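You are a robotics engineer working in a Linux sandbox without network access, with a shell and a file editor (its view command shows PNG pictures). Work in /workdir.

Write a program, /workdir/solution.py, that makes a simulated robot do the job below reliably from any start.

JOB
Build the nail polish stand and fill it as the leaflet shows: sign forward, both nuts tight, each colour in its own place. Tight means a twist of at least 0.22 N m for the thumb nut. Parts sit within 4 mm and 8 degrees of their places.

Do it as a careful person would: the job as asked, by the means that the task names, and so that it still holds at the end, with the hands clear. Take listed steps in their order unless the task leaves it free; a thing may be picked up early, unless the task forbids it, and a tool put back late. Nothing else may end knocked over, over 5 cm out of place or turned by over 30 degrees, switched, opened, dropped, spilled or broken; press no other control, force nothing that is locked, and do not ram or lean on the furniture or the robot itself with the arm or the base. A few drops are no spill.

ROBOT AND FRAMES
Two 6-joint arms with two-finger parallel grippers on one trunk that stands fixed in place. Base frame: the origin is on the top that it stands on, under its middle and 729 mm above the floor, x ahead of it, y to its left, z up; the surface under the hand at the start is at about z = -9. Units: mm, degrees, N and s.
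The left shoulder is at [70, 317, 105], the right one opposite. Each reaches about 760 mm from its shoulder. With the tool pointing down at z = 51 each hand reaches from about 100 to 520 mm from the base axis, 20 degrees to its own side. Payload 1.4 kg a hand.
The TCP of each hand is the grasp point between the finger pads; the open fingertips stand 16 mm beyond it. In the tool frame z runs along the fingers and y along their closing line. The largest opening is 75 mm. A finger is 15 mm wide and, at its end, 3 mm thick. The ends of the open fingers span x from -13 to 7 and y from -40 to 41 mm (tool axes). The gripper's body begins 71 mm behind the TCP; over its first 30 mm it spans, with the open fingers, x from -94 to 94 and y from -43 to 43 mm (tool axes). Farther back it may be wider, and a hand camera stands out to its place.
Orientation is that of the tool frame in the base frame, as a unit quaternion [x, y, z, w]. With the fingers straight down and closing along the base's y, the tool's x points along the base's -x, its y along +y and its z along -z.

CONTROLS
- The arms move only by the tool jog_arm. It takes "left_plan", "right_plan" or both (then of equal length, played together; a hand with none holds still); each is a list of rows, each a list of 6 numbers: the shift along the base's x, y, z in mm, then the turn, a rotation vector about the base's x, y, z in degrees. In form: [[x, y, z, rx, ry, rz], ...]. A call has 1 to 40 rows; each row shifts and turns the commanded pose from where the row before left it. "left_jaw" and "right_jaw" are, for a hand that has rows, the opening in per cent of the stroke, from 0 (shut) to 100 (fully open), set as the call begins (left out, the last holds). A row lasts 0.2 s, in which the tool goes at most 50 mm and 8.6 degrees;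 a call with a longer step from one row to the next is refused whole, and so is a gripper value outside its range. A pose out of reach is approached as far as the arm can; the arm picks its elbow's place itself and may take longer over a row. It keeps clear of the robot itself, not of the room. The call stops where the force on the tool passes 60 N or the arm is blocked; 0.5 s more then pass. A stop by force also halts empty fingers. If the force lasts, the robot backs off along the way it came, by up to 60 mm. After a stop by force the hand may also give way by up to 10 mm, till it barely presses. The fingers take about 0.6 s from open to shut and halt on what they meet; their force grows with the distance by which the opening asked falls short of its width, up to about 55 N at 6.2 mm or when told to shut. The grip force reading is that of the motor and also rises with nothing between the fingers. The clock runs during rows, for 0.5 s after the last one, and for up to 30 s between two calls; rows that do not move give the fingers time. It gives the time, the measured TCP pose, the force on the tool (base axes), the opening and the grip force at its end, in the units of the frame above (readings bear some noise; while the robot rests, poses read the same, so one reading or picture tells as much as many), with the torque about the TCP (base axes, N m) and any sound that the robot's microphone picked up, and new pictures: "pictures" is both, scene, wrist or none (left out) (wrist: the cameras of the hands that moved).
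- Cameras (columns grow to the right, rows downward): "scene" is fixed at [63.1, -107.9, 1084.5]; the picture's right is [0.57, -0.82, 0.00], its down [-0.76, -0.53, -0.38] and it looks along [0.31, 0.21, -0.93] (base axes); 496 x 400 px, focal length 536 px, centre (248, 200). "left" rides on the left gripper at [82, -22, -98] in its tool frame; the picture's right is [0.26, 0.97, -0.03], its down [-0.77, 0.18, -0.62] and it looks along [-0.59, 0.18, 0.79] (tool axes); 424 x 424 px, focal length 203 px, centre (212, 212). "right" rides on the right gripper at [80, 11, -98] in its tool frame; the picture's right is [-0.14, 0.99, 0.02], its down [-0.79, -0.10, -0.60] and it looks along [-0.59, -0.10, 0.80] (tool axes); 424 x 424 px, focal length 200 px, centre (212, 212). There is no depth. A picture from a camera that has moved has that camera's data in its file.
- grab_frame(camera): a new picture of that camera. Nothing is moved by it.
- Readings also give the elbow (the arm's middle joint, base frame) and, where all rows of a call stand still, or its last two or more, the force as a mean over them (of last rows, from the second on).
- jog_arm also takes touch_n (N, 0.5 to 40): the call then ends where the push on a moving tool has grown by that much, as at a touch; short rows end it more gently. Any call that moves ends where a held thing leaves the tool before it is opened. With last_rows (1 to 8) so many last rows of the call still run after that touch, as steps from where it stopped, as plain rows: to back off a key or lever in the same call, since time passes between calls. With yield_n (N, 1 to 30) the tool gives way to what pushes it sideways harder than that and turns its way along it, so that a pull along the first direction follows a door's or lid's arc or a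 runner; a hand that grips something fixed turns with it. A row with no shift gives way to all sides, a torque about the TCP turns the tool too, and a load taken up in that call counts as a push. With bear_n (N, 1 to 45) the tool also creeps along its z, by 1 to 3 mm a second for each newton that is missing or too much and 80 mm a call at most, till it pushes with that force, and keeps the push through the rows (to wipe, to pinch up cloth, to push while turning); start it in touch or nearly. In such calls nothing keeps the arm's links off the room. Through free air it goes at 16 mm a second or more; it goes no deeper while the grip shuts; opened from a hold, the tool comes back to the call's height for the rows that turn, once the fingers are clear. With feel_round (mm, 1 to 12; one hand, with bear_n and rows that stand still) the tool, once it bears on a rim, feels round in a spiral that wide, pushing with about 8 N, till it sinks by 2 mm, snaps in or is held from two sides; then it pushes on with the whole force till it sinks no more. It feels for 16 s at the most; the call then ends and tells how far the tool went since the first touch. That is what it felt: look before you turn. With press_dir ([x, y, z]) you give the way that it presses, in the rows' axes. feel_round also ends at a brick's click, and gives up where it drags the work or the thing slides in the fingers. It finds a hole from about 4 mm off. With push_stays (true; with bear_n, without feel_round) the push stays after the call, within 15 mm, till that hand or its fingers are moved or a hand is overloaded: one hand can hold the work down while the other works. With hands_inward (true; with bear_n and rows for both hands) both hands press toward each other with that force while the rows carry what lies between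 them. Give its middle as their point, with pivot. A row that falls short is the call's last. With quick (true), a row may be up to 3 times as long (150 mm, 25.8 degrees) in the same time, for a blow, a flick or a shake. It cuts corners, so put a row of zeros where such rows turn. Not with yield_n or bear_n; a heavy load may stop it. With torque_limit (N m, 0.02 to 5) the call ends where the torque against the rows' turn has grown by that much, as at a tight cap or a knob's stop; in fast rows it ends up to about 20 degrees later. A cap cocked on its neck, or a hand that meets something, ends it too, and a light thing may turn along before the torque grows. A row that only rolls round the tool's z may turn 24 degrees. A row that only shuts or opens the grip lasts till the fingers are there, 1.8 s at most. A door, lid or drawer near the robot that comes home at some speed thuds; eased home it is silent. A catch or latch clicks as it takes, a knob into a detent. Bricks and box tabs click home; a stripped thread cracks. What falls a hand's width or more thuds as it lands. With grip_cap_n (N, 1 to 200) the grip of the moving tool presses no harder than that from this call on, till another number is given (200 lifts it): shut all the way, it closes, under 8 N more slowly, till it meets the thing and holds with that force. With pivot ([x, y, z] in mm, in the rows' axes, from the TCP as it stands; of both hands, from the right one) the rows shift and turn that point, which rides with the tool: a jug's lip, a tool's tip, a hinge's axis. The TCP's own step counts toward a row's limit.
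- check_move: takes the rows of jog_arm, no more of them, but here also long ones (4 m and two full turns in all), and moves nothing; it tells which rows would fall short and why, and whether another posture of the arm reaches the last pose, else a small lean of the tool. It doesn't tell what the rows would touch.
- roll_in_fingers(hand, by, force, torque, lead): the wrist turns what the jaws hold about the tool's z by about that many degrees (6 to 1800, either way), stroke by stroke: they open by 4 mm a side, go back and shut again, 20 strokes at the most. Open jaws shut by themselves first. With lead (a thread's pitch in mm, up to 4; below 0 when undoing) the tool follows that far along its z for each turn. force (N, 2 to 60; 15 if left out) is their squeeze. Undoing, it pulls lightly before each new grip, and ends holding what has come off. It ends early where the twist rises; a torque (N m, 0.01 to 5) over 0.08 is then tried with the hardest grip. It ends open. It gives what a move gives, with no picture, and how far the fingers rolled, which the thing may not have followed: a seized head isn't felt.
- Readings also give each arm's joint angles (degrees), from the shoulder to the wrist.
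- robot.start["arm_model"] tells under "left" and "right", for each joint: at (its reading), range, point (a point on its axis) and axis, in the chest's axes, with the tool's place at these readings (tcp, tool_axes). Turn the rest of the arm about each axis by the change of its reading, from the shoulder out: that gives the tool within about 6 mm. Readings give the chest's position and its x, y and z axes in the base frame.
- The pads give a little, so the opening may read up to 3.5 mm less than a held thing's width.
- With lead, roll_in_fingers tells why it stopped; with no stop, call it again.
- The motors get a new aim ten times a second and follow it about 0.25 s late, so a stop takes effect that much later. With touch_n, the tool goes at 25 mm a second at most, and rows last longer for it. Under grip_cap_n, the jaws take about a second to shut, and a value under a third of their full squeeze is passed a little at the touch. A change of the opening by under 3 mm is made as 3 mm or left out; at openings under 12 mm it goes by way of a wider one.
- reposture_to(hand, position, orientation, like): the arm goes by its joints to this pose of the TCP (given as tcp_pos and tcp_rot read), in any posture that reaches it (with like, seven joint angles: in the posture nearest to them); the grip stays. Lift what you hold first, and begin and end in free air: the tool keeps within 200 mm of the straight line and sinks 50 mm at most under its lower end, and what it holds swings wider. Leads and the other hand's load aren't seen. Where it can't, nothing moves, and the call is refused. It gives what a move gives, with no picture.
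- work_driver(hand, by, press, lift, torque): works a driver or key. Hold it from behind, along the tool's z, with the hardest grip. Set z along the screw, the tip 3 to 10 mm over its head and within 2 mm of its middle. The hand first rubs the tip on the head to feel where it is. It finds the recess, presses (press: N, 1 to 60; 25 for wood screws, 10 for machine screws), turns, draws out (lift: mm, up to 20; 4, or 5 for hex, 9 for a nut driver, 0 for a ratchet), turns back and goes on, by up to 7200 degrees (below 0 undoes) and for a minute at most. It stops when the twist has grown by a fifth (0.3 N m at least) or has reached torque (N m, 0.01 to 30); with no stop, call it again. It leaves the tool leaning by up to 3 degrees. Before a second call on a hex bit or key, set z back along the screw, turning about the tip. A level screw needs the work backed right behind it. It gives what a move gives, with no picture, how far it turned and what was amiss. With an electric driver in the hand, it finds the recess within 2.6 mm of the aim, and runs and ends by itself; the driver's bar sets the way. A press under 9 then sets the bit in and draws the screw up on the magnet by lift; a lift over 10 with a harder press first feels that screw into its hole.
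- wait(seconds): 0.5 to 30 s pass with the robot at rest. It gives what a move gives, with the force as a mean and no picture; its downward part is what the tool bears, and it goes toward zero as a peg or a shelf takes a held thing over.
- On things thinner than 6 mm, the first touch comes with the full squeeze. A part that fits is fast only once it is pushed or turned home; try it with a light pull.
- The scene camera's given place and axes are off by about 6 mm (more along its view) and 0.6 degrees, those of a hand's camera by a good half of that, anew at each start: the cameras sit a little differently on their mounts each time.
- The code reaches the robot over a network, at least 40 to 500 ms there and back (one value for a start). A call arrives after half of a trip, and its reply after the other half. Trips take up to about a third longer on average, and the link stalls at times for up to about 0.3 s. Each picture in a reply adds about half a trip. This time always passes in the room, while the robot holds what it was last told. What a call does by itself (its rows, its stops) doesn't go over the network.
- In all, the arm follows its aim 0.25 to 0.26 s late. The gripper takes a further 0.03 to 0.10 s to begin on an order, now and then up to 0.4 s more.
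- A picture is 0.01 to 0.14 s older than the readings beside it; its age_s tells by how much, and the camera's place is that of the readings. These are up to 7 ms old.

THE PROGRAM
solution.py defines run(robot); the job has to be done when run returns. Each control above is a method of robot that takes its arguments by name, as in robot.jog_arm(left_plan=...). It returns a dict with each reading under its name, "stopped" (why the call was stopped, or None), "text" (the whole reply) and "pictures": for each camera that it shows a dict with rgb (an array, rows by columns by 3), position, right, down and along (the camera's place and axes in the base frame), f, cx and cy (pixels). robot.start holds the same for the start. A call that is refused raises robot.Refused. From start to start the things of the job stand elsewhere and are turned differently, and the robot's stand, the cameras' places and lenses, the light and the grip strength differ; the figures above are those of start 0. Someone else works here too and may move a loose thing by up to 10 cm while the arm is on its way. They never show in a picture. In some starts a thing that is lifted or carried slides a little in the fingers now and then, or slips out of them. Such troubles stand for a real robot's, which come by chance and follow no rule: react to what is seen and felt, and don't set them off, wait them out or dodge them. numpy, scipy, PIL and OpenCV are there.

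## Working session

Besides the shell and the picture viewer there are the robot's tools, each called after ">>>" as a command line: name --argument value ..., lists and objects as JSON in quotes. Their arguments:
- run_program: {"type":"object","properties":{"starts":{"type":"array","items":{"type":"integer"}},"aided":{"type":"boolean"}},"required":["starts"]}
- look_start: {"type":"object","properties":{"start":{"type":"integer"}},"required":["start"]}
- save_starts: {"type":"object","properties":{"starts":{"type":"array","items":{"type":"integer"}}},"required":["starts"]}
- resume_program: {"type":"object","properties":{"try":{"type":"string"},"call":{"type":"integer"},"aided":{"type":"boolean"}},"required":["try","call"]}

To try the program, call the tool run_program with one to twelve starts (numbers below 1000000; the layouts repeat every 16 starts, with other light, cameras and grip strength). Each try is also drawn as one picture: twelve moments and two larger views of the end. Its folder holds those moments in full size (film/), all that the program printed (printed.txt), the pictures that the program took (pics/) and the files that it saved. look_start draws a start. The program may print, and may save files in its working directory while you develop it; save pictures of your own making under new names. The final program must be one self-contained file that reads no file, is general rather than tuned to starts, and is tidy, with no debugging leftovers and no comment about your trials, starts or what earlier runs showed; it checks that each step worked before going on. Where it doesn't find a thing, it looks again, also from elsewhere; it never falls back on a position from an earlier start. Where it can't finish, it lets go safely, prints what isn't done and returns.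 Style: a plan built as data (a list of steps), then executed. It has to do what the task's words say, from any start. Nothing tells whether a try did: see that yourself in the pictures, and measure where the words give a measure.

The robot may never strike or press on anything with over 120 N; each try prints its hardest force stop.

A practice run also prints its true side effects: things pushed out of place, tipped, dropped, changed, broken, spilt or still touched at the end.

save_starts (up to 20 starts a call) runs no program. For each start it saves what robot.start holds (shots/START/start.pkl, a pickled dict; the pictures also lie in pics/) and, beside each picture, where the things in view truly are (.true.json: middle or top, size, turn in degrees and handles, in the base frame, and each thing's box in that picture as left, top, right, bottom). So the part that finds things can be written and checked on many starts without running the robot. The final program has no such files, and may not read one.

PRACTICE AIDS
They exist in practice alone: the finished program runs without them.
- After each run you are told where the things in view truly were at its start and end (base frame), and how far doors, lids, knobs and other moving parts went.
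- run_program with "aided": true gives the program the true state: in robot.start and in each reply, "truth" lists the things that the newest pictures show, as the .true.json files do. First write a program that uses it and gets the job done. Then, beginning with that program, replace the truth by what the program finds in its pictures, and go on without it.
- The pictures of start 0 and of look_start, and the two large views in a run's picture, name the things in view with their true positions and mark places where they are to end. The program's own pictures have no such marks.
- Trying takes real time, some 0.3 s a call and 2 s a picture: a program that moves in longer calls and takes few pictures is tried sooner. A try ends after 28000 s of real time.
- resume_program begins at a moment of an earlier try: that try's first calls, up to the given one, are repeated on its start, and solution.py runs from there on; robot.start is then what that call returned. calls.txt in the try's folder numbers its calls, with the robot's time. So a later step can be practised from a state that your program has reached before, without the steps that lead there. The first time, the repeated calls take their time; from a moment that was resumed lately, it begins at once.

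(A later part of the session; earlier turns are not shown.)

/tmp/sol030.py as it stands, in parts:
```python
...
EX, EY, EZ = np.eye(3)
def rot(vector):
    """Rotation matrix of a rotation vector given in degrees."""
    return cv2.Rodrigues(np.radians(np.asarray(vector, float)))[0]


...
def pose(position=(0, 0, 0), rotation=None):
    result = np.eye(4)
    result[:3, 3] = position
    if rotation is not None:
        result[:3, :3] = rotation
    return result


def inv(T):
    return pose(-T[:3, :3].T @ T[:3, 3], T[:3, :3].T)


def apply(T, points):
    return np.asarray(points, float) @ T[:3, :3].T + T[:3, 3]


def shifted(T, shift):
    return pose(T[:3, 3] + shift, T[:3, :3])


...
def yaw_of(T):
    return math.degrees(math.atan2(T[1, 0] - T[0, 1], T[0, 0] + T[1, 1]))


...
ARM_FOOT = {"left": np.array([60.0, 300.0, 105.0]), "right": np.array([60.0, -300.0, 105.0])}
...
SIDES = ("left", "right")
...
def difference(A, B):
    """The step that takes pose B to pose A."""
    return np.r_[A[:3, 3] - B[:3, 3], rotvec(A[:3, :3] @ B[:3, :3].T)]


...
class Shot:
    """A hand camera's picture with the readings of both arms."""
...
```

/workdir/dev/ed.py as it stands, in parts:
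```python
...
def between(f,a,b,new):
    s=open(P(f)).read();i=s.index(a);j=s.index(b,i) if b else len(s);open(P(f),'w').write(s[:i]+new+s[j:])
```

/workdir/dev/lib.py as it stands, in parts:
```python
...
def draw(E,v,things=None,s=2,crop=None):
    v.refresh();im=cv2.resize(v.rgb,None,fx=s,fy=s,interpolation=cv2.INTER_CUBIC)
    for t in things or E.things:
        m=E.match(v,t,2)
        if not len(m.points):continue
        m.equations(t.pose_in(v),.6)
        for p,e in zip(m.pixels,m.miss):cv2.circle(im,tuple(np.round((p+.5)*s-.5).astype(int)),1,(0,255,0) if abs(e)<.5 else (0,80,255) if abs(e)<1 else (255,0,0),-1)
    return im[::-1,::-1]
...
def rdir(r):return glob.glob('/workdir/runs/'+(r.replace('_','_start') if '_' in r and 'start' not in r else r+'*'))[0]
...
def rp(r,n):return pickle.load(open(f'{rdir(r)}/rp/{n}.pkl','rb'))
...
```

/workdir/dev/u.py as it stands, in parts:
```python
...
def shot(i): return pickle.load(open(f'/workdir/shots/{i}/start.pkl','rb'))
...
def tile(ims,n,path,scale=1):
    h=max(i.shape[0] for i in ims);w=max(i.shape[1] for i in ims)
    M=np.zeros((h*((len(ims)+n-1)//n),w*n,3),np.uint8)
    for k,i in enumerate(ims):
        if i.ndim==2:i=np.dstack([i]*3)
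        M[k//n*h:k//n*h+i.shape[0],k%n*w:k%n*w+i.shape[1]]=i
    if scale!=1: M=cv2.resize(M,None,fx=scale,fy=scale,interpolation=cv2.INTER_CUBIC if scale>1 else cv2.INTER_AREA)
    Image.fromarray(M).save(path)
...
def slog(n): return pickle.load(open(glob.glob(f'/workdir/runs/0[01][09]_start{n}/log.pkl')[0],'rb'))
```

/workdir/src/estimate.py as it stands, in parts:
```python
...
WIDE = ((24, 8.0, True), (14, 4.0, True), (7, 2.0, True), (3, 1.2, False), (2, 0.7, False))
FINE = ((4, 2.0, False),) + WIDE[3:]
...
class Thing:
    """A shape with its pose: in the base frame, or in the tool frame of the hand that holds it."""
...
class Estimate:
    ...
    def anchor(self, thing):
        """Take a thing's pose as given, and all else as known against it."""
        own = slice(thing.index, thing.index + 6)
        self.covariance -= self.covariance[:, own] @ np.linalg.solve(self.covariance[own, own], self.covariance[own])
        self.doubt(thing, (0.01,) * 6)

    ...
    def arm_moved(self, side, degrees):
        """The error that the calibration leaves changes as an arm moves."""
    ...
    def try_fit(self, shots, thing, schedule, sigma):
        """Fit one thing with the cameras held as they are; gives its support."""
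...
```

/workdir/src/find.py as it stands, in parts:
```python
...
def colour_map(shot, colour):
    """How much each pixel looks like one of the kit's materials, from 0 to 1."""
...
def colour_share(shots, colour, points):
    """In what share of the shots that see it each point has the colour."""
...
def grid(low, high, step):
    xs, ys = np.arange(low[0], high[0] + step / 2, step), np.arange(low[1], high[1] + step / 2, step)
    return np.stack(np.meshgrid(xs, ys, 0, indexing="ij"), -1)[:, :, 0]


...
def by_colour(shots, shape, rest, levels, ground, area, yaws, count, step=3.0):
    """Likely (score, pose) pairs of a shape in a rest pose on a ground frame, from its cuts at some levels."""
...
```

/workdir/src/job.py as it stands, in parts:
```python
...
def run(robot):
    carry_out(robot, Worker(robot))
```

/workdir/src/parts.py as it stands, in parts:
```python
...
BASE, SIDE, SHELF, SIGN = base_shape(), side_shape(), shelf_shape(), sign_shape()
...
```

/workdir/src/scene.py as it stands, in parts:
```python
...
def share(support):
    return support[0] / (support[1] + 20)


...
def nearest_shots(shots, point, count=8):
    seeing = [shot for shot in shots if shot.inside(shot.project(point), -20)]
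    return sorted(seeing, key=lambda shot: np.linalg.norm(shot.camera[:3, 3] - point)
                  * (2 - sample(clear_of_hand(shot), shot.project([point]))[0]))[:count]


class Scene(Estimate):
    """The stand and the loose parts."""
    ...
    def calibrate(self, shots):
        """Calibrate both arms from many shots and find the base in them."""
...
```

```bash
cd /workdir && cat src/parts.py src/find.py src/edges.py; cat dev/u.py; cat dev/d1.py
```

```text
# ---------------------------------------------------------------- the kit

# The stand's frame lies on the middle of the base's top, with x to the back and y to the left.
BOARD_TOP, TABLE_TOP = -16.3, -28.3
BATTENS, BATTEN_TOP = (-392.5, -482.5), -6.3
RAIL_Y, RAIL_TOP = 100.0, 15.6
STEPS = ((35.0, 76.0), (-9.0, 51.0), (-53.0, 26.0))
TAB_TOP, STUD_X, POST_TOP, STUD_TOP = 14.0, 67.0, 146.0, 164.0
POCKETS_Y = (67.5, 22.5, -22.5, -67.5)
SHELF_TOP, POCKET_FLOOR, SIGN_BAR = 11.0, 4.0, 6.0
THREAD_START, PITCH = 157.0, 0.8
POCKETS = [(x, y, z + POCKET_FLOOR) for x, z in STEPS for y in POCKETS_Y]
SEATS = {"side": [(0, y, 0) for y in (RAIL_Y, -RAIL_Y)], "shelf": [(x, 0, z) for x, z in STEPS],
         "sign": [(STUD_X, 0, POST_TOP)], "nut": [(STUD_X, y, THREAD_START) for y in (RAIL_Y, -RAIL_Y)], "bottle": POCKETS}
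LEAFLET_POSE = pose((248.2, 0, 0), rot(EY * 30))


def base_shape():
    shape = Shape("gold").box((-90.1, -119.8, -13.5), (89.2, 119.8, 0))
    shape.rectangle(-82.2, 0, 4.1, 50, 0, 0)
    for y in (-RAIL_Y, RAIL_Y):
        shape.box((-81.2, y - 9, 0), (81.2, y + 9, RAIL_TOP), face=6)
        shape.rectangle(0, y, 75.45, 3.2, RAIL_TOP, 14, face=6, hole=True)
    return shape


def side_shape():
    shape = Shape("pink").solid((59, -3, 0), (75, 3, POST_TOP)).post(STUD_X, 0, 2.3, POST_TOP, STUD_TOP)
    shape.flank(STUD_X, 0, (2.2, POST_TOP + 3), (2.2, STUD_TOP - 2))
    corners = [(-75, 1), (75, 1), (75, POST_TOP), (59, POST_TOP)]
    for x, z in STEPS:
        corners += [(corners[-1][0], z), (x - 22, z)]
    shape.prism([(x, -3, z) for x, z in corners], -EY, 6)
    for x, z in STEPS:
        shape.edges = shape.edges[(np.abs(shape.edges[:, :3] - (x, 0, z)) > (9, 9, 1)).any(1)]
        shape.solid((x - 22, -3, 0), (75, 3, z)).solid((x - 8, -3, z), (x + 8, 3, z + 11.8))
        shape.solid((x - 6.6, -1.6, z), (x + 6.6, 1.6, z + TAB_TOP))
        shape.taper(x, (8, 3, z), (8, 3, z + 11.5))
        shape.taper(x, (8, 3, z + 11.5), (6.4, 1.4, z + TAB_TOP))
        shape.rectangle(x, 0, 6.4, 1.4, z + TAB_TOP, 3, face=3)
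    return shape


def shelf_shape():
    shape = Shape("white").box((-21, -111, 0), (21, 111, SHELF_TOP))
    for y in POCKETS_Y:
        shape.ring((0, y, SHELF_TOP), 14.56, EZ, 7, hole=True)
    for y in (-RAIL_Y, RAIL_Y):
        shape.rectangle(0, y, 8.6, 3.6, SHELF_TOP, 11, hole=True)
    return shape


def sign_shape():
    shape = Shape("pink").box((-9, -111, 0), (9, 111, SIGN_BAR)).box((-2.5, -59.8, SIGN_BAR), (2.5, 59.8, 41.8))
    for y in (-RAIL_Y, RAIL_Y):
        shape.ring((0, y, SIGN_BAR), 3.2, EZ, 6, hole=True)
    return shape


def nut_shape():
    shape = Shape("gold").post(0, 0, 12.5, 4, 14).post(0, 0, 7, 0, 4)
    shape.ring((0, 0, 14), 12.5, EZ, 10)
    shape.ring((0, 0, 14), 2.55, EZ, 10, hole=True)
    shape.ring((0, 0, 4), 12.5, -EZ, 10)
    shape.ring((0, 0, 0), 2.55, -EZ, 10, hole=True)
    shape.flank(0, 0, (12.5, 5), (12.5, 13))
    return shape


def bottle_shape():
    shape = Shape(None).post(0, 0, 13.3, 2, 31.5).post(0, 0, 10, 31.5, 35).post(0, 0, 7.2, 35, 50).post(0, 0, 6.5, 50, 69)
    shape.lathe(((12, 0), (13.8, 2.2), (13.8, 30), (13.3, 32.5), (8.8, 37.3)))
    shape.flank(0, 0, (7.7, 40), (6.8, 67))
    shape.ring((0, 0, 38.9), 7.6, -EZ, 30)
    shape.ring((0, 0, 69), 6.4, EZ, 30)
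    return shape


def bench_shape():
    shape = Shape(None).solid((-600, -1500, -100), (900, 1200, TABLE_TOP))
    shape.solid((-112, -553, TABLE_TOP), (218, 327, BOARD_TOP))
    for x in (137, 199):
        shape.solid((x - 9, -93, BOARD_TOP), (x + 9, 69, 0))
    for y in BATTENS:
        shape.solid((-45, y - 4, BOARD_TOP), (218, y + 4, BATTEN_TOP))
    return shape


BASE, SIDE, SHELF, SIGN = base_shape(), side_shape(), shelf_shape(), sign_shape()
NUT, BOTTLE, BENCH = nut_shape(), bottle_shape(), bench_shape()
LEAFLET = Shape(None).solid((0, -117, -30), (60, 303, 277))
MAST = Shape(None).post(0, 0, 35, -20, 1100).post(0, 0, 65, -20, 50)


# ---------------------------------------------------------------- finding things in pictures

def features_of(shot):
    sift = cv2.SIFT_create(700, contrastThreshold=0.015, enable_precise_upscale=True)
    mask = cv2.erode(clear_of_hand(shot), np.ones((13, 13), np.uint8))
    spots, looks = sift.detectAndCompute(cv2.cvtColor(shot.rgb, cv2.COLOR_RGB2GRAY), mask)
    if looks is None:
        return np.zeros((0, 2)), np.zeros((0, 128), np.float32)
    return np.array([spot.pt for spot in spots]), np.sqrt(looks / looks.sum(1, keepdims=True))


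def tones(shot, rgb):
    """Redness, blueness and lightness (logarithms) against the grey of the shot's own hand."""
    if "grey" not in shot.maps:
        hand = cv2.erode(hand_mask(shot), np.ones((11, 11), np.uint8)) > 0
        shot.maps["grey"] = np.log(np.median(shot.rgb[hand], axis=0) + 6).astype(np.float32)
    logs = np.log(np.asarray(rgb, np.float32) + 6) - shot.maps["grey"]
    return np.stack([logs[..., 0] - logs[..., 1], logs[..., 2] - logs[..., 1], logs.max(-1)], -1)


def colour_map(shot, colour):
    """How much each pixel looks like one of the kit's materials, from 0 to 1."""
    if colour not in shot.maps:
        red, blue, _ = np.moveaxis(tones(shot, cv2.GaussianBlur(shot.rgb, (0, 0), 0.7)), -1, 0)
        margins = {"pink": (10 * (red - 0.15), 12 * (blue + 0.03)),
                   "gold": (-10 * (blue + 0.29), 10 * (0.3 - red), 10 * (red + 0.05)),
                   "white": (16 * (blue + 0.06), 12 * (0.12 - np.abs(red)), 10 * (0.18 - blue))}[colour]
        shot.maps[colour] = np.uint8(255 * np.clip(np.min(margins, 0) + 0.5, 0, 1))
    return shot.maps[colour] / np.float32(255)


def colour_share(shots, colour, points):
    """In what share of the shots that see it each point has the colour."""
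    total, count = 0, 0.7
    for shot in shots:
        pixels = shot.project(points)
        seen = shot.inside(pixels) * sample(clear_of_hand(shot), pixels)
        total, count = total + seen * sample(colour_map(shot, colour), pixels), count + seen
    return total / count


def grid(low, high, step):
    xs, ys = np.arange(low[0], high[0] + step / 2, step), np.arange(low[1], high[1] + step / 2, step)
    return np.stack(np.meshgrid(xs, ys, 0, indexing="ij"), -1)[:, :, 0]


def peaks(scores, size, count):
    """Indices of the highest local maxima, best first."""
    spots = np.argwhere(scores == ndimage.maximum_filter(scores, size, mode=("wrap", "nearest", "nearest")))
    return spots[np.argsort(-scores[tuple(spots.T)])[:count]]


def by_colour(shots, shape, rest, levels, ground, area, yaws, count, step=3.0):
    """Likely (score, pose) pairs of a shape in a rest pose on a ground frame, from its cuts at some levels."""
    cells = grid(*area, step)
    shares = [colour_share(shots, shape.colour, apply(ground, cells + EZ * z)).astype(np.float32) for z in levels]
    reach = step * math.ceil((np.linalg.norm(apply(rest, shape.edges[:, :3])[:, :2], axis=1).max() + 15) / step)
    patch = grid((-reach, -reach), (reach, reach), step)
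    scores = np.zeros((len(yaws),) + cells.shape[:2], np.float32)
    for z, share in zip(levels, shares):
        cut = shape.distance(apply(inv(rest), patch + EZ * z).reshape(-1, 3)).reshape(patch.shape[:2]) < 1
        away = ndimage.distance_transform_edt(~cut) * step
        rim = (away > 5) & (away < 14)
        kernel = np.float32(cut / cut.sum() - 0.7 * rim / rim.sum()) / len(levels)
        for k, yaw in enumerate(yaws):
            turn = cv2.getRotationMatrix2D((reach / step, reach / step), float(yaw), 1)
            scores[k] += cv2.filter2D(share, -1, cv2.warpAffine(kernel, turn, kernel.shape), borderType=cv2.BORDER_CONSTANT)
    return [(scores[k, i, j], ground @ pose(cells[i, j], rot(EZ * yaws[k])) @ rest) for k, i, j in peaks(scores, 5, count)]


def slopes(shot):
    """Each pixel's edge direction (doubled angle), scaled by how clear the edge is."""
    logs = np.log(cv2.GaussianBlur(shot.rgb.astype(np.float32), (0, 0), 0.7) + 15)
    x, y = cv2.Sobel(logs, -1, 1, 0) / 8, cv2.Sobel(logs, -1, 0, 1) / 8
    tensor = np.dstack([(x * x - y * y).sum(2), 2 * (x * y).sum(2), (x * x + y * y).sum(2)])
    tensor = cv2.GaussianBlur(tensor, (0, 0), 0.6)
    return tensor[..., :2] / (tensor[..., 2:] + 0.05 ** 2)


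def by_edges(shots, shape, rests, ground, cells, others, count, block=24):
    """Likely (score, pose) pairs of a small shape in any of its rest poses on the cells of a ground frame."""
    total, weight = np.zeros((2, len(rests)) + cells.shape[:2], np.float32)
    for shot in shots:
        field = np.dstack([slopes(shot), np.ones(shot.rgb.shape[:2], np.float32)]) * clear_of_hand(shot)[..., None]
        field[[0, -1]] = field[:, [0, -1]] = 0
        for i, j in np.ndindex(*-(-np.array(cells.shape[:2]) // block)):
            part = np.s_[i * block:(i + 1) * block, j * block:(j + 1) * block]
            spots = apply(ground, cells[part] + EZ * apply(rests[0], shape.centre)[2])
            shown = sample(field, shot.project(spots))[..., 2] > 0
            if not shown.any() or np.linalg.norm(spots[0, 0] - shot.camera[:3, 3]) > 2.7 * shot.f:
                continue
            shown[shown] = ~hidden(shot.camera[:3, 3], spots[shown], others)
            for k, rest in enumerate(rests):
                T = ground @ pose(cells[part].mean((0, 1))) @ rest
                edges = EdgeMatch(shot, shape, T, [], 0, border=-999)
                some = np.s_[::max(1, len(edges.points) // 20)]
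                (x, y), points = edges.normal[some].T, apply(T, edges.points[some])
                seen = sample(field, shot.project((spots[shown] - spots.mean((0, 1)))[:, None] + points))
                agree = np.maximum(seen[..., 0] * (x * x - y * y) + seen[..., 1] * 2 * x * y, 0)
                total[k][part][shown] += agree ** 2 @ edges.weight[some]
                weight[k][part][shown] += seen[..., 2] @ edges.weight[some]
    scores = total / (weight + 20)
    return [(scores[k, i, j], ground @ pose(cells[i, j]) @ rests[k]) for k, i, j in peaks(scores, (3, 7, 7), count)]


def lettering(shots, T):
    """The evidence that the sign's front face bears its light lettering: below zero if it is plain, zero if unseen."""
    ratios = []
    spots = apply(T, [[(-2.5, y, z) for y in range(-48, 49, 2)] for z in (11, 13, 35, 37, 20, 23, 26, 28)])
    for shot in shots:
        toward, pixels = shot.camera[:3, 3] - T[:3, 3], shot.project(spots)
        scale = -toward @ T[:3, 0] / (toward @ toward) * shot.f
        if scale > 0.25 and shot.inside(pixels).all() and sample(clear_of_hand(shot), pixels).all():
            green = np.log(sample(shot.rgb, pixels)[..., 1] + 5.0).mean(1)
            ratios.append((scale, green[4:].mean() - max(green[:2].mean(), green[2:4].mean()) - 0.08))
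    return np.median([ratio for _, ratio in sorted(ratios)[-3:]]) if ratios else 0.0


def right_way_round(shots, T):
    """The evidence that a nut's boss is on the side where this pose has it, from where its dark hole shows."""
    evidence = 0.0
    for shot in shots:
        facing = unit(apply(inv(T), shot.camera[:3, 3]))[2]
        pixels = shot.project(apply(T, [grid((-1, -1), (1, 1), 1) + EZ * (14 * (facing > 0) + z) for z in (0, 4)]))
        if 0.3 < abs(facing) < 0.87 and shot.inside(pixels).all() and sample(clear_of_hand(shot), pixels).all():
            evidence += np.diff(np.log(sample(shot.rgb, pixels).mean((1, 2, 3)) + 5))[0]
    return evidence


# ---------------------------------------------------------------- edges in pictures

SWELLS = np.array([-0.5, -0.25, 0, 0.25])


def sample(image, pixels):
    """Image values at any array of pixel positions."""
    flat = np.ascontiguousarray(pixels, np.float32).reshape(-1, 2)
    padded = np.resize(flat, (-(-max(len(flat), 1) // 512), 512, 2))
    values = cv2.remap(image, padded, None, cv2.INTER_LINEAR, borderMode=cv2.BORDER_REPLICATE)
    return values.reshape((-1,) + image.shape[2:])[:len(flat)].reshape(np.shape(pixels)[:-1] + image.shape[2:])


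def hidden(eye, points, things, shrink=0.25):
    """Whether any of the (shape, pose) pairs stands between the eye and each point."""
    result = np.zeros(len(points), bool)
    ray = points - eye
    square = (ray ** 2).sum(1)
    for shape, T in things:
        toward = apply(T, shape.centre) - eye
        along = np.clip(ray @ toward / square, 0, 1)
        close = ~result & (((along[:, None] * ray - toward) ** 2).sum(1) < (shape.radius - shrink) ** 2)
        if close.any():
            back = inv(T)
            result[close] = shape.hides(apply(back, eye), apply(back, points[close]), shrink)
    return result


class EdgeMatch:
    """The places in one shot where a shape's visible edges may lie.

    With a colour map only the outline is sought, where that map falls off; without one,
    every edge is sought where the picture changes.
    """

    def __init__(self, shot, shape, T, others, reach, colour_map=None, free=None, border=3):
        self.shot = shot
        eye = apply(inv(T), shot.camera[:3, 3])
        edges = shape.edges_from(eye)
        view = eye - edges[:, :3]
        distance = np.linalg.norm(view, axis=1, keepdims=True)
        facing = np.einsum("nki,ni->nk", edges[:, 6:12].reshape(-1, 2, 3), view / distance)
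        breadth = facing * edges[:, 12:14] * shot.f / distance
        is_outline = facing.min(1) <= 0
        keep = np.where(is_outline, breadth.max(1) > 1.5, (breadth.min(1) > 2.2) & (colour_map is None))
        points = apply(T, edges[:, :3])
        pixels = shot.project(points)
        keep &= shot.inside(pixels, border)
        if free is not None:
            keep[keep] = sample(free, pixels[keep]) > 0.9
        keep[keep] = ~hidden(shot.camera[:3, 3], points[keep], [(shape, T)])
        keep[keep] = ~hidden(shot.camera[:3, 3], points[keep], others)
        edges, points, pixels, is_outline = edges[keep], points[keep], pixels[keep], is_outline[keep]
        along = shot.project(points + edges[:, 3:6] @ T[:3, :3].T * 0.1) - pixels
        stretch = np.linalg.norm(along, axis=1, keepdims=True) + 1e-9
        along = along / stretch
        normal = along[:, ::-1] * (1, -1)
        outward = shot.project(points + (edges[:, 6:9] + edges[:, 9:12]) @ T[:3, :3].T * 0.1) - pixels
        normal *= np.where((normal * outward).sum(1) < 0, -1, 1)[:, None]
        self.points, self.pixels, self.normal = edges[:, :3], pixels, normal
        self.weight = np.minimum(1.0, edges[:, 14] * stretch[:, 0] / 0.3)
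        self.fading = is_outline + 1.5 * shape.glossy(self.points) * shot.f / distance[keep, 0]
        self.miss = np.full(len(edges), 99.0)
        if len(edges) and reach:
            self._search(along, reach, colour_map, free)

    def _search(self, along, reach, colour_map, free):
        step = 0.5 if colour_map is None else 1.0
        offsets = np.arange(-reach - 2 * step, reach + 2.1 * step, step)
        track = self.pixels[:, None] + offsets[:, None] * self.normal[:, None]
        spots = track + np.array([-1.0, 0, 1.0])[:, None, None, None] * along[:, None]
        if colour_map is None:
            profile = sample(self.shot.rgb, spots).astype(np.float32).mean(0)
            strength = np.linalg.norm(profile[:, 2:] - profile[:, :-2], axis=2) / 30
        else:
            profile = sample(colour_map, spots).mean(0)
            strength = (profile[:, :-2] - profile[:, 2:]) * 2
        left, middle, right = strength[:, :-2], strength[:, 1:-1], strength[:, 2:]
        peak = np.where((middle > left) & (middle >= right) & (middle > 0.2), middle, 0)
        if free is not None:
            peak = peak * (sample(free, track[:, 2:-2]) > 0.5)
        place = offsets[2:-2] + step * (right - left) / np.maximum(2 * (2 * middle - left - right), 1e-6)
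        best = np.argsort(-peak, axis=1)[:, :3]
        self.strength = np.take_along_axis(peak, best, 1)
        self.found = np.where(self.strength > 0, np.take_along_axis(place, best, 1), 999)

    def equations(self, T, scale):
        """Normal equations in the twist of the shape against the camera; blur may swell or shrink its outline."""
        camera = self.shot.camera
        points = apply(T, self.points)
        pixels = self.shot.project(points)
        misses = ((pixels - self.pixels) * self.normal).sum(1)[:, None] - self.found
        swollen = misses + SWELLS[:, None, None] * self.fading[:, None]
        merit = np.sqrt(self.strength) / (1 + (swollen / scale / 2) ** 2)
        swell = (merit.max(2) @ self.weight * (1 - 0.05 * SWELLS ** 2)).argmax()
        pick = np.arange(len(points)), merit[swell].argmax(1)
        self.miss = swollen[swell][pick]
        weight = self.weight * np.minimum(self.strength[pick], 1) / (1 + (self.miss / scale) ** 2) ** 2 / scale ** 2
        depth = (points - camera[:3, 3]) @ camera[:3, 2]
        slope = np.c_[self.normal * self.shot.f, -((pixels - self.shot.centre) * self.normal).sum(1)]
        slope = slope @ camera[:3, :3].T / depth[:, None]
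        J = np.c_[slope, cross(points, slope), self.fading, self.normal]
        H, g = J.T @ (weight[:, None] * J), J.T @ (weight * misses[pick])
        give = np.linalg.inv(H[6:, 6:] + np.diag(1 / (np.array([0.35, 0.12, 0.12]) * scale) ** 2))
        return H[:6, :6] - H[:6, 6:] @ give @ H[6:, :6], g[:6] - H[:6, 6:] @ give @ g[6:]

    def support(self, within=0.8):
        """How much visible edge lies where it should, and how much there is."""
        return np.array([self.weight @ (np.abs(self.miss) < within), self.weight.sum()])
import pickle,json,numpy as np,cv2
from PIL import Image
np.set_printoptions(precision=2,suppress=True,linewidth=160)
def shot(i): return pickle.load(open(f'/workdir/shots/{i}/start.pkl','rb'))
def ray(p,u,v): 
    d=np.array(p['along'])+np.array(p['right'])*(u-p['cx'])/p['f']+np.array(p['down'])*(v-p['cy'])/p['f']; return np.array(p['position']),d
def hit(p,u,v,z):
    o,d=ray(p,u,v); return o+d*(z-o[2])/d[2]
def tile(ims,n,path,scale=1):
    h=max(i.shape[0] for i in ims);w=max(i.shape[1] for i in ims)
    M=np.zeros((h*((len(ims)+n-1)//n),w*n,3),np.uint8)
    for k,i in enumerate(ims):
        if i.ndim==2:i=np.dstack([i]*3)
        M[k//n*h:k//n*h+i.shape[0],k%n*w:k%n*w+i.shape[1]]=i
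    if scale!=1: M=cv2.resize(M,None,fx=scale,fy=scale,interpolation=cv2.INTER_CUBIC if scale>1 else cv2.INTER_AREA)
    Image.fromarray(M).save(path)
def proj(v,P):
    L=(P-v['C'][:3,3])@v['C'][:3,:3];return L[...,:2]/np.maximum(L[...,2:],1e-3)*v['f']+211.5
def ortho(V,o,a,b,ra,rb,s=5,n=1,skip=0,grid=10,both=False):
    o,a,b=map(np.array,(o,a,b));A,B=np.meshgrid(np.arange(ra[0],ra[1],1/s),np.arange(rb[1],rb[0],-1/s));P=o+A[...,None]*a+B[...,None]*b
    nn=np.cross(a,b);sc=[]
    for v in V:
        p=P[::20,::20];uv=proj(v,p);d=v['C'][:3,3]-p;r=np.linalg.norm(d,axis=-1);c=d@nn/r
        if both:c=abs(c)
        sc.append((((uv>0)&(uv<[424,215])).all(-1)).mean()**3*np.mean(c/r**2))
    ims=[cv2.remap(V[i]['rgb'],proj(V[i],P).astype(np.float32),None,cv2.INTER_CUBIC) for i in np.argsort(sc)[::-1][skip:skip+n]]
    im=np.median(ims,0).astype(np.uint8)
    for x in range(int(np.ceil(ra[0]/grid))*grid,ra[1],grid):
        c=int((x-ra[0])*s);im[::6,c]=(0,255,255);cv2.putText(im,str(x),(c+1,10),0,.35,(0,0,255))
    for y in range(int(np.ceil(rb[0]/grid+.01))*grid,rb[1],grid):
        c=int((rb[1]-y)*s);im[c,::6]=(0,255,255);cv2.putText(im,str(y),(0,c-1),0,.35,(0,0,255))
    return im
def crops(V,p,half,n=8,size=260,minv=230):
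    p=np.array(p,float);c=[]
    for v in V:
        uv=proj(v,p);d=np.linalg.norm(v['C'][:3,3]-p)
        if (uv>15).all() and uv[0]<409 and uv[1]<minv:c.append((d/v['f'],v))
    c.sort(key=lambda a:a[0]);ims=[]
    for _,v in c[:n]:
        z=p-v['C'][:3,3];z/=np.linalg.norm(z);a=np.cross(z,[0,0,1]);a/=np.linalg.norm(a);b=np.cross(a,z)
        g=np.linspace(-half,half,size);A,B=np.meshgrid(g,-g);im=cv2.remap(v['rgb'],proj(v,p+A[...,None]*a+B[...,None]*b).astype(np.float32),None,cv2.INTER_CUBIC)
        for t in range(-int(half//5)*5,int(half),5):
            k=int((t+half)/2/half*(size-1));im[-6:,k]=(0,255,255);im[k,:6]=(0,255,255)
        cv2.putText(im,'el%d'%np.degrees(np.arcsin(-z[2])),(8,12),0,.4,(0,0,255));ims.append(im)
    return ims
import glob
def slog(n): return pickle.load(open(glob.glob(f'/workdir/runs/0[01][09]_start{n}/log.pkl')[0],'rb'))
from lib import *
os.makedirs('/workdir/runs/000_start0/ck',exist_ok=True);os.chdir('/workdir/runs/000_start0')
import lib
class Fake:
    Refused=Exception
    def __init__(s,L):s.start=L[0];s.L=iter(L[1:])
    def jog_arm(s,**k):return next(s.L)
    def check_move(s,**k):return dict(text="every row is in reach")
for n in map(int,sys.argv[1:]):
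    w=Worker(Rec(Fake(slog(n))));t0=time.process_time();S=[];w.find_missing=S.extend;L=[]
    lib.log=lambda *a,**k:L.append(a) if a[0]=='found' else None
    w.survey();del w.find_missing;t1=time.process_time()-t0;E=w.scene
    lo={k:round(float(min([a[-1] for a in L if a[1]==k],default=0)),2) for k in SHAPES}
    fa={k:[round(float(E.merit(S,t,RESTING)),2) for t in E.suspects(S,k,LAID_OUT[k],[pose()],RESTING)[:2]] for k in ('nut','bottle')}
    print(n,{k:E.missing(k) for k in SHAPES if E.missing(k)},list(lo.values()),list(fa.values()),'t %.1f'%t1,flush=True)
    with open(f'ck/{n}.pkl','wb') as f:lib._P(f).dump((0,(w,)))
```

```bash
cd /workdir/dev && cat > c2.py <<'E'
# survey shots of a run: survey_of(run) -> (Scene, shots)
from lib import *
import lib
def start_of(run):
    d=rdir(run)
    fs=sorted(int(x.split('/')[-1][:-4]) for x in glob.glob(d+'/rp/*'))[:12]
    return [rp(run,n) for n in fs]
def survey_of(run):
    if run.isdigit():
        L=slog(int(run));R=[x for x in L[1:] if x.get('pictures')];st=L[0]
    else:
        R=start_of(run);st=R[0]
    E=Scene(st);S=[]
    for r in R:
        for s in SIDES:E.arm_moved(s,60)
        S+=[Shot(r,s,E.calibration) for s in SIDES]
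    return E,S
if __name__=='__main__':
    E,S=survey_of(sys.argv[1])
    old=lib.by_colour
    def bc(*a,**k):
        r=old(*a,**k);print([(round(float(s),2),T[:3,3],round(yaw_of(T))) for s,T in r]);return r
    lib.by_colour=bc
    E.calibrate(S);print(E.base.T[:3,3],yaw_of(E.base.T))
    T=E.base.T
    for dx in (0,-24,-12,12,24):
        E.base.T=T@pose((dx,0,0));print(dx,share(E.try_fit(S,E.base,WIDE[1:],(20,20,20,1.5,1.5,5))),difference(inv(T)@E.base.T,pose()))
    E.base.T=T
    N=nearest_shots(S,T[:3,3],2)
    tile([draw(E,v) for v in N]+[cv2.resize(np.uint8(colour_map(v,'gold')*255),None,fx=2,fy=2)[::-1,::-1] for v in N],2,'/workdir/v/a.png',.6)
E
python c2.py 034_189
```

```text
[(0.2, array([229., 300.,  -6.]), 14)]
[(0.25, array([229., 282.,   3.]), 14)]
[(0.31, array([229., 267.,  12.]), 14)]
[(0.58, array([235., 240.,  21.]), 14)]
[(0.52, array([235., 240.,  30.]), 14)]
[(0.35, array([229., 228.,  39.]), 18)]
[(0.24, array([229., 207.,  48.]), 14)]
[238.65 238.9   26.42] 14.585383797791565
0 0.8685481177573646 [-0.   -0.    0.01  0.01  0.03  0.  ]
-24 0.8067180707142594 [-20.1    0.02   0.02   0.02   0.05  -0.04]
-12 0.818650811707343 [-2.93  0.    0.04  0.01 -0.03  0.03]
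12 0.7972908133521142 [17.58 -0.   -0.    0.02  0.03  0.  ]
24 0.8885890912147851 [22.88 -0.04 -0.12  0.    0.13  0.02]
```

View /workdir/v/a.png

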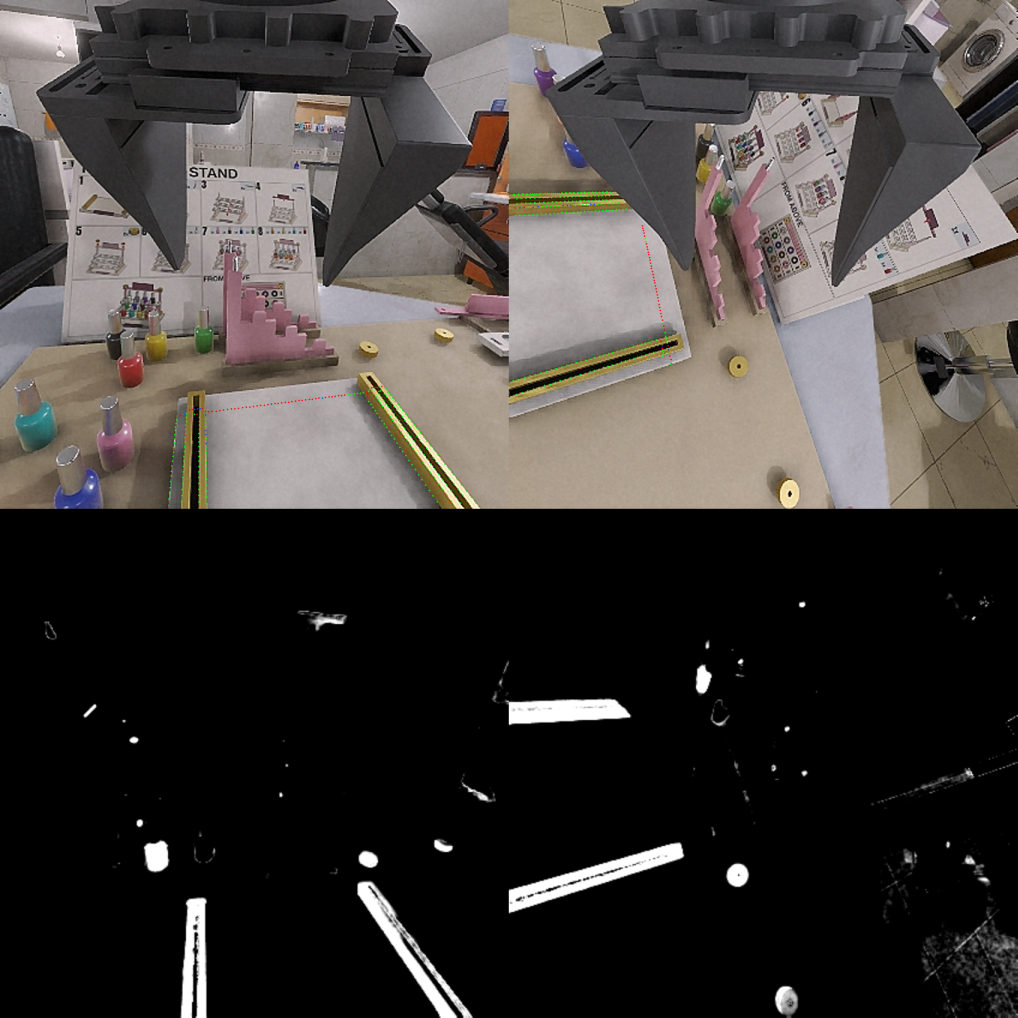

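```bash
cd /workdir/dev; cat ../src/shape.py | sed -n 1,60p; cat > c3.py <<'E'
from c2 import *
import copy
AC=copy.copy(BASE);AC.edges=BASE.edges[np.abs(BASE.edges[:,3])<.5]
class Done(Exception):pass
for run in sys.argv[1:]:
    E,S=survey_of(run)
    tf=E.try_fit
    def hook(shots,base,sch,sig):
        T=base.T;o=[]
        for dx in (-36,-24,-12,0,12,24,36):
            base.T=T@pose((dx,0,0));s=share(tf(shots,base,sch,sig));t=Thing('x',AC,base.T);a=tf(shots,t,FINE[-1:],(.1,)*6)
            o.append('%5.1f %.2f/%.2f'%((inv(T)@base.T)[0,3],s,share(a)))
        print(run,' | '.join(o),round(a[1]),flush=True);raise Done
    E.try_fit=hook
    try:E.calibrate(S)
    except Done:pass
E
python c3.py 034_189 034_177 034_178 034_179 034_180 034_181 034_182 034_183 034_184 034_185 034_186 034_190 032_173 032_174 032_160 109 110 96
```

```text
# ---------------------------------------------------------------- shapes

class Shape:
    """A rigid thing: solids for collisions and hiding, and edges to be found in pictures.

    An edge sample holds its point, its tangent, the normals and widths of the two faces
    that meet there, and the length of edge that it stands for.
    """

    def __init__(self, colour):
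        self.colour = colour
        self.solids = np.zeros((0, 7))
        self.edges = np.zeros((0, 15))
        self.flanks = np.zeros((0, 5))
        self.body = np.zeros((0, 3))

    def solid(self, low, high, is_round=False):
        low, high = np.array(low, float), np.array(high, float)
        self.solids = np.vstack([self.solids, np.r_[(low + high) / 2, np.abs(high - low) / 2, is_round]])
        low, high = (self.solids[:, :3] - self.solids[:, 3:6]).min(0), (self.solids[:, :3] + self.solids[:, 3:6]).max(0)
        self.centre, self.half, self.radius = (low + high) / 2, (high - low) / 2, np.linalg.norm(high - low) / 2
        return self

    def line(self, a, b, first, second, widths=(50, 50), step=2.5):
        a, b = np.array(a, float), np.array(b, float)
        length = np.linalg.norm(b - a)
        count = max(1, int((length - 1) / (step if length < 60 else 1.6 * step)))
        along = (np.arange(count) + 1) / (count + 1)
        rest = np.r_[unit(b - a), first, second, widths, length / (count + 1)]
        self.edges = np.vstack([self.edges, np.c_[a + along[:, None] * (b - a), np.tile(rest, (count, 1))]])

    def outline(self, corners, normal, depth, face=50, hole=False, step=2.5):
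        """The rim of a flat face, its corners counterclockwise about normal."""
        corners = np.array(corners, float)
        for a, b in zip(corners, np.roll(corners, -1, 0)):
            wall = unit(cross(b - a, normal)) * (-1 if hole else 1)
            self.line(a, b, normal, wall if depth else normal, (face, depth or face), step)

    def rectangle(self, x, y, half_x, half_y, z, depth, **options):
        signs = ((-1, -1), (1, -1), (1, 1), (-1, 1))
        self.outline([(x + i * half_x, y + j * half_y, z) for i, j in signs], EZ, depth, **options)

    def prism(self, corners, normal, depth, face=50, step=2.5):
        """All edges of a flat face drawn out backwards by depth."""
        corners = np.array(corners, float)
        self.outline(corners, normal, depth, face, step=step)
        self.outline(corners[::-1] - depth * normal, -normal, depth, face, step=step)
        for a, b, c in zip(np.roll(corners, 1, 0), corners, np.roll(corners, -1, 0)):
            if cross(b - a, c - b) @ normal > 0:
                self.line(b, b - depth * normal, unit(cross(b - a, normal)), unit(cross(c - b, normal)),
                          (np.linalg.norm(b - a), np.linalg.norm(c - b)), step)

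    def box(self, low, high, face=None, step=2.5):
        (x0, y0, z0), (x1, y1, z1) = low, high
        self.prism([(x0, y0, z1), (x1, y0, z1), (x1, y1, z1), (x0, y1, z1)], EZ, z1 - z0,
                   face or min(x1 - x0, y1 - y0), step)
        return self.solid(low, high)

034_189 -33.5 0.59/0.29 | -21.8 0.55/0.30 |  -3.5 0.57/0.37 |  -0.9 0.59/0.33 |  16.9 0.57/0.28 |  27.7 0.62/0.63 |  27.8 0.65/0.62 614
034_177 -30.3 0.54/0.12 | -19.4 0.57/0.20 |  -0.4 0.82/0.88 |  -0.4 0.81/0.88 |   3.1 0.62/0.48 |  16.7 0.55/0.21 |  33.6 0.49/0.19 1083
034_178 -30.8 0.64/0.15 | -18.0 0.68/0.25 |  -2.3 0.88/0.91 |  -2.3 0.88/0.91 |  -1.9 0.85/0.91 |  18.9 0.62/0.25 |  32.3 0.54/0.21 1150
034_179 -30.3 0.69/0.14 | -15.8 0.73/0.24 |  -1.5 0.94/0.95 |  -1.5 0.94/0.95 |   4.4 0.71/0.22 |  19.0 0.65/0.25 |  33.4 0.59/0.23 809
034_180 -29.0 0.59/0.21 | -10.4 0.65/0.33 |  -1.3 0.87/0.93 |  -1.3 0.87/0.93 |   2.3 0.64/0.41 |  16.7 0.60/0.26 |  36.4 0.57/0.35 1306
034_181 -28.9 0.62/0.18 | -14.6 0.66/0.25 |  -0.9 0.86/0.88 |  -0.9 0.86/0.88 |  -0.9 0.86/0.88 |  18.1 0.61/0.25 |  32.4 0.57/0.20 1225
034_182 -32.4 0.70/0.18 | -18.2 0.74/0.28 |  -2.7 0.92/0.94 |  -2.7 0.92/0.94 |   5.3 0.73/0.27 |  25.6 0.65/0.30 |  35.8 0.65/0.38 883
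034_183 -30.7 0.66/0.15 | -16.7 0.70/0.24 |  -0.7 0.86/0.94 |  -0.7 0.87/0.93 |  -0.7 0.87/0.94 |  18.9 0.64/0.21 |  31.6 0.60/0.22 891
034_184 -30.0 0.69/0.22 | -11.2 0.75/0.30 |  -3.3 0.91/0.90 |  -3.3 0.91/0.89 |   4.0 0.70/0.23 |  27.4 0.59/0.20 |  34.5 0.60/0.32 991
034_185 -35.2 0.69/0.13 | -19.3 0.76/0.28 |  -0.7 0.97/0.94 |  -0.7 0.97/0.94 |  -0.7 0.97/0.94 |  17.4 0.70/0.21 |  31.0 0.64/0.23 822
034_186 -29.1 0.71/0.26 | -11.1 0.78/0.35 |  -2.9 0.97/0.95 |  -2.9 0.97/0.95 |   5.0 0.74/0.32 |  20.0 0.69/0.29 |  45.1 0.62/0.36 1108
034_190 -35.6 0.72/0.18 | -21.0 0.74/0.18 |  -4.3 0.96/0.93 |  -4.3 0.96/0.93 |  -4.3 0.96/0.93 |  13.2 0.69/0.25 |  22.6 0.65/0.33 591
032_173 -33.2 0.72/0.20 | -18.8 0.75/0.24 |  -4.1 0.79/0.41 |   0.6 0.91/0.85 |   0.6 0.91/0.85 |  23.7 0.70/0.28 |  35.1 0.65/0.30 713
032_174 -35.4 0.72/0.15 | -22.0 0.73/0.21 |  -6.1 0.75/0.23 |   1.5 0.95/0.94 |   1.5 0.95/0.94 |  18.3 0.70/0.22 |  31.4 0.64/0.20 742
032_160 -34.0 0.72/0.22 | -19.1 0.73/0.25 |  -0.1 0.92/0.92 |  -0.1 0.92/0.92 |  -0.1 0.92/0.93 |  26.4 0.66/0.34 |  32.1 0.63/0.28 710
109 -35.6 0.72/0.21 | -20.0 0.73/0.22 |  -2.6 0.82/0.52 |  -0.1 0.91/0.80 |  -0.1 0.91/0.79 |  24.1 0.66/0.24 |  36.1 0.64/0.29 727
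110 -34.6 0.69/0.16 | -18.9 0.73/0.17 |  -1.9 0.94/0.90 |  -1.9 0.95/0.90 |  -1.9 0.95/0.90 |  14.5 0.68/0.22 |  32.0 0.58/0.18 673
96 -31.5 0.73/0.21 | -13.6 0.74/0.23 |  -4.1 0.95/0.92 |  -4.1 0.95/0.92 |   9.2 0.70/0.18 |  25.6 0.65/0.26 |  34.5 0.64/0.40 809
```

```bash
cd /workdir/dev && cat > c4.py <<'E'
from c2 import *
class Done(Exception):pass
for run in sys.argv[1:]:
    E,S=survey_of(run)
    up=E.update
    def hook(shots,things,sch,bundle=None,**k):
        r=up(shots,things,sch,bundle,**k)
        if bundle is not None:
            side=np.array([s.side=='left' for s in S])[bundle.shot];ok=bundle.error<1
            l,rr=np.bincount(bundle.point,side*ok),np.bincount(bundle.point,~side*ok)
            print(run,'obs',len(ok),'ok %.2f'%ok.mean(),'cross',((l>0)&(rr>0)).sum(),'per shot',np.bincount(bundle.shot,ok).astype(int))
            for s,c in E.calibration.items():print('   ',s[0],c.joint[:6],difference(c.foot,pose(ARM_FOOT[s])).round(1), np.abs([v.slack[s] for v in S]).max(0))
        return r
    E.update=hook
    tf=E.try_fit
    def hook2(shots,base,sch,sig):
        T=base.T
        ims=[]
        for side in SIDES:
            sub=[s for s in S if s.side==side]
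            for dx in (0,24):
                base.T=T@pose((dx,0,0));print(side,dx,share(tf(sub,base,sch,sig)),difference(inv(T)@base.T,pose()))
            ims.append(np.uint8(255*colour_share(sub,'gold',apply(T,grid((-160,-160),(160,160),1)+EZ*10))))
        ims.append(np.uint8(255*colour_share(S,'gold',apply(T,grid((-160,-160),(160,160),1)+EZ*10))))
        tile(ims,3,'/workdir/v/a.png')
        raise Done
    E.try_fit=hook2
    try:E.calibrate(S)
    except Done:pass
E
python c4.py 032_173 034_189
```

```text
032_173 obs 1549 ok 0.88 cross 21 per shot [ 55  30  13  65  42  21 117  28  83   6  45  46  90  80  99  80  25  17  71  50 117  45  85  51]
    l [ 0.09 -0.34 -0.25 -3.02  0.07 -2.2 ] [-8.3  2.4 -1.7  0.   0.   0. ] [0.17 0.04 0.04 0.04 0.06 0.04]
    r [-0.97 -0.3   0.1   2.84  2.41  4.94] [ 8.4 -2.3  1.6 -0.  -0.  -0. ] [0.12 0.06 0.03 0.04 0.08 0.08]
032_173 obs 2849 ok 0.78 cross 105 per shot [ 79  79  30 135  49  57 146  47 101  55  94 114 110 115 108 143  42  93  92 108 129  99 107  92]
    l [-0.01 -0.36 -0.24 -3.1   0.09 -2.16] [-10.1   2.1   0.8  -0.    0.1  -0. ] [0.19 0.04 0.03 0.06 0.07 0.08]
    r [-1.05 -0.36 -0.07  3.01  2.47  5.16] [10.2 -2.  -0.8 -0.  -0.1 -0. ] [0.15 0.1  0.06 0.06 0.12 0.11]
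left 0 0.9600606966339758 [0.56 0.6  2.   0.16 0.51 0.21]
left 24 0.6854926173582271 [27.1   0.75  1.92  0.14  0.38  0.28]
right 0 0.8743406970545887 [-6.26 -4.88  6.49  0.33  0.65  0.24]
right 24 0.7188600235673106 [ 8.05 -7.05  7.74  0.17  0.72  0.3 ]
034_189 obs 1086 ok 0.84 cross 0 per shot [ 53  11   0  47  29  13 117   0  84  12  38  12  61  37  73  46  23   0  58  13  60  13  80  29]
    l [ 0.   -0.41 -0.34 -2.98  0.05 -2.49] [ 0.  0. -0. -0.  0.  0.] [0.14 0.04 0.05 0.07 0.05 0.06]
    r [-0.   -0.25  0.29  2.42  2.24  4.89] [ 0.  0.  0. -0. -0. -0.] [0.07 0.05 0.02 0.04 0.06 0.05]
034_189 obs 2208 ok 0.75 cross 43 per shot [ 81  42  31  78  57  25 135  29 103  42  79  64  84  66 108  70  53  64  81  60  88  48 116  57]
    l [ 0.22 -0.42 -0.24 -3.    0.08 -2.47] [-0.6  0.2 -0.5  0.   0.1  0. ] [0.16 0.04 0.03 0.06 0.04 0.08]
    r [-0.29 -0.56  0.28  2.87  2.5   5.11] [ 0.7 -0.2  0.5 -0.  -0.1 -0. ] [0.13 0.04 0.03 0.06 0.06 0.08]
left 0 0.7860937955001738 [ 4.75 -3.63  1.8   0.46  0.26  0.45]
left 24 0.9502951653676179 [27.43 -3.51  1.58  0.43  0.34  0.54]
right 0 0.9497437410798643 [-2.87  2.7   7.44  0.44  0.55  1.  ]
right 24 0.7741602010069085 [14.71  3.29  7.12  0.47  0.73  1.23]
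```

View /workdir/v/a.png

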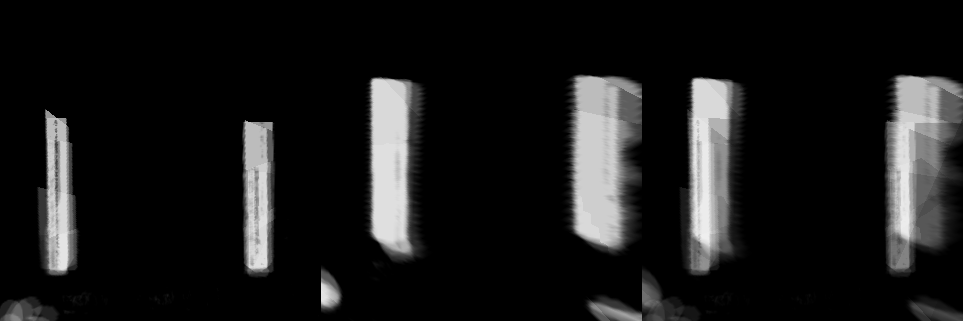

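```bash
cd /workdir/dev && cat ed.py && cat > /tmp/p.py <<'E'
from ed import *
between('scene','        guesses = [by_colour(shots, BASE, pose(), [10], pose(EZ * z)','        self.anchor(base)',
'''        seen = {side: self.base_in([shot for shot in shots if shot.side == side]) for side in SIDES}
        middle = sum(seen.values()) / 2
        for side, calibration in self.calibration.items():
            calibration.foot = shifted(calibration.foot, (middle - seen[side])[:3, 3])
        self.base = base = Thing("base", BASE, pose(middle[:3, 3], rot(EZ * yaw_of(middle))))
        base.seat = (0, 0, 0)
        for tracked in ([shot for shot in shots if shot.side == side] for side in SIDES):
            pass
''')
E
sed -n 40,66p ../src/scene.py
```

```text
def P(f):return '/workdir/src/'+f+('' if f.endswith('.py') else '.py')
def sub(f,a,b):
    s=open(P(f)).read();assert s.count(a)==1,(f,a,s.count(a));open(P(f),'w').write(s.replace(a,b))
def between(f,a,b,new):
    s=open(P(f)).read();i=s.index(a);j=s.index(b,i) if b else len(s);open(P(f),'w').write(s[:i]+new+s[j:])
class Scene(Estimate):
    """The stand and the loose parts."""

    def __init__(self, start):
        super().__init__(start)
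        self.base = self.bench = None
        self.support, self.mirages = {}, []

    def on_stand(self, x=0.0, y=0.0, z=0.0):
        return self.base.T @ pose((x, y, z))

    def all(self, name, loose=False):
        return [thing for thing in self.things if thing.name == name and not (loose and thing.seat)]

    def calibrate(self, shots):
        """Calibrate both arms from many shots and find the base in them."""
        untaught = self.covariance.copy()
        for side, calibration in self.calibration.items():
            calibration.mount = shifted(calibration.mount, mount_shift([shot for shot in shots if shot.side == side]))
        self.update(shots[:8], [], FINE[1:], fingers=True)
        for shot in shots:
            shot.maps.clear()
            shot.refresh()
        features, with_fingers = [features_of(shot) for shot in shots], self.covariance
        for tolerance, scales in ((0.2, (8, 4, 2, 1)), (0.012, (1, 0.6))):
            self.covariance = with_fingers.copy()
            bundle = Bundle(shots, feature_tracks(shots, features, tolerance))
```

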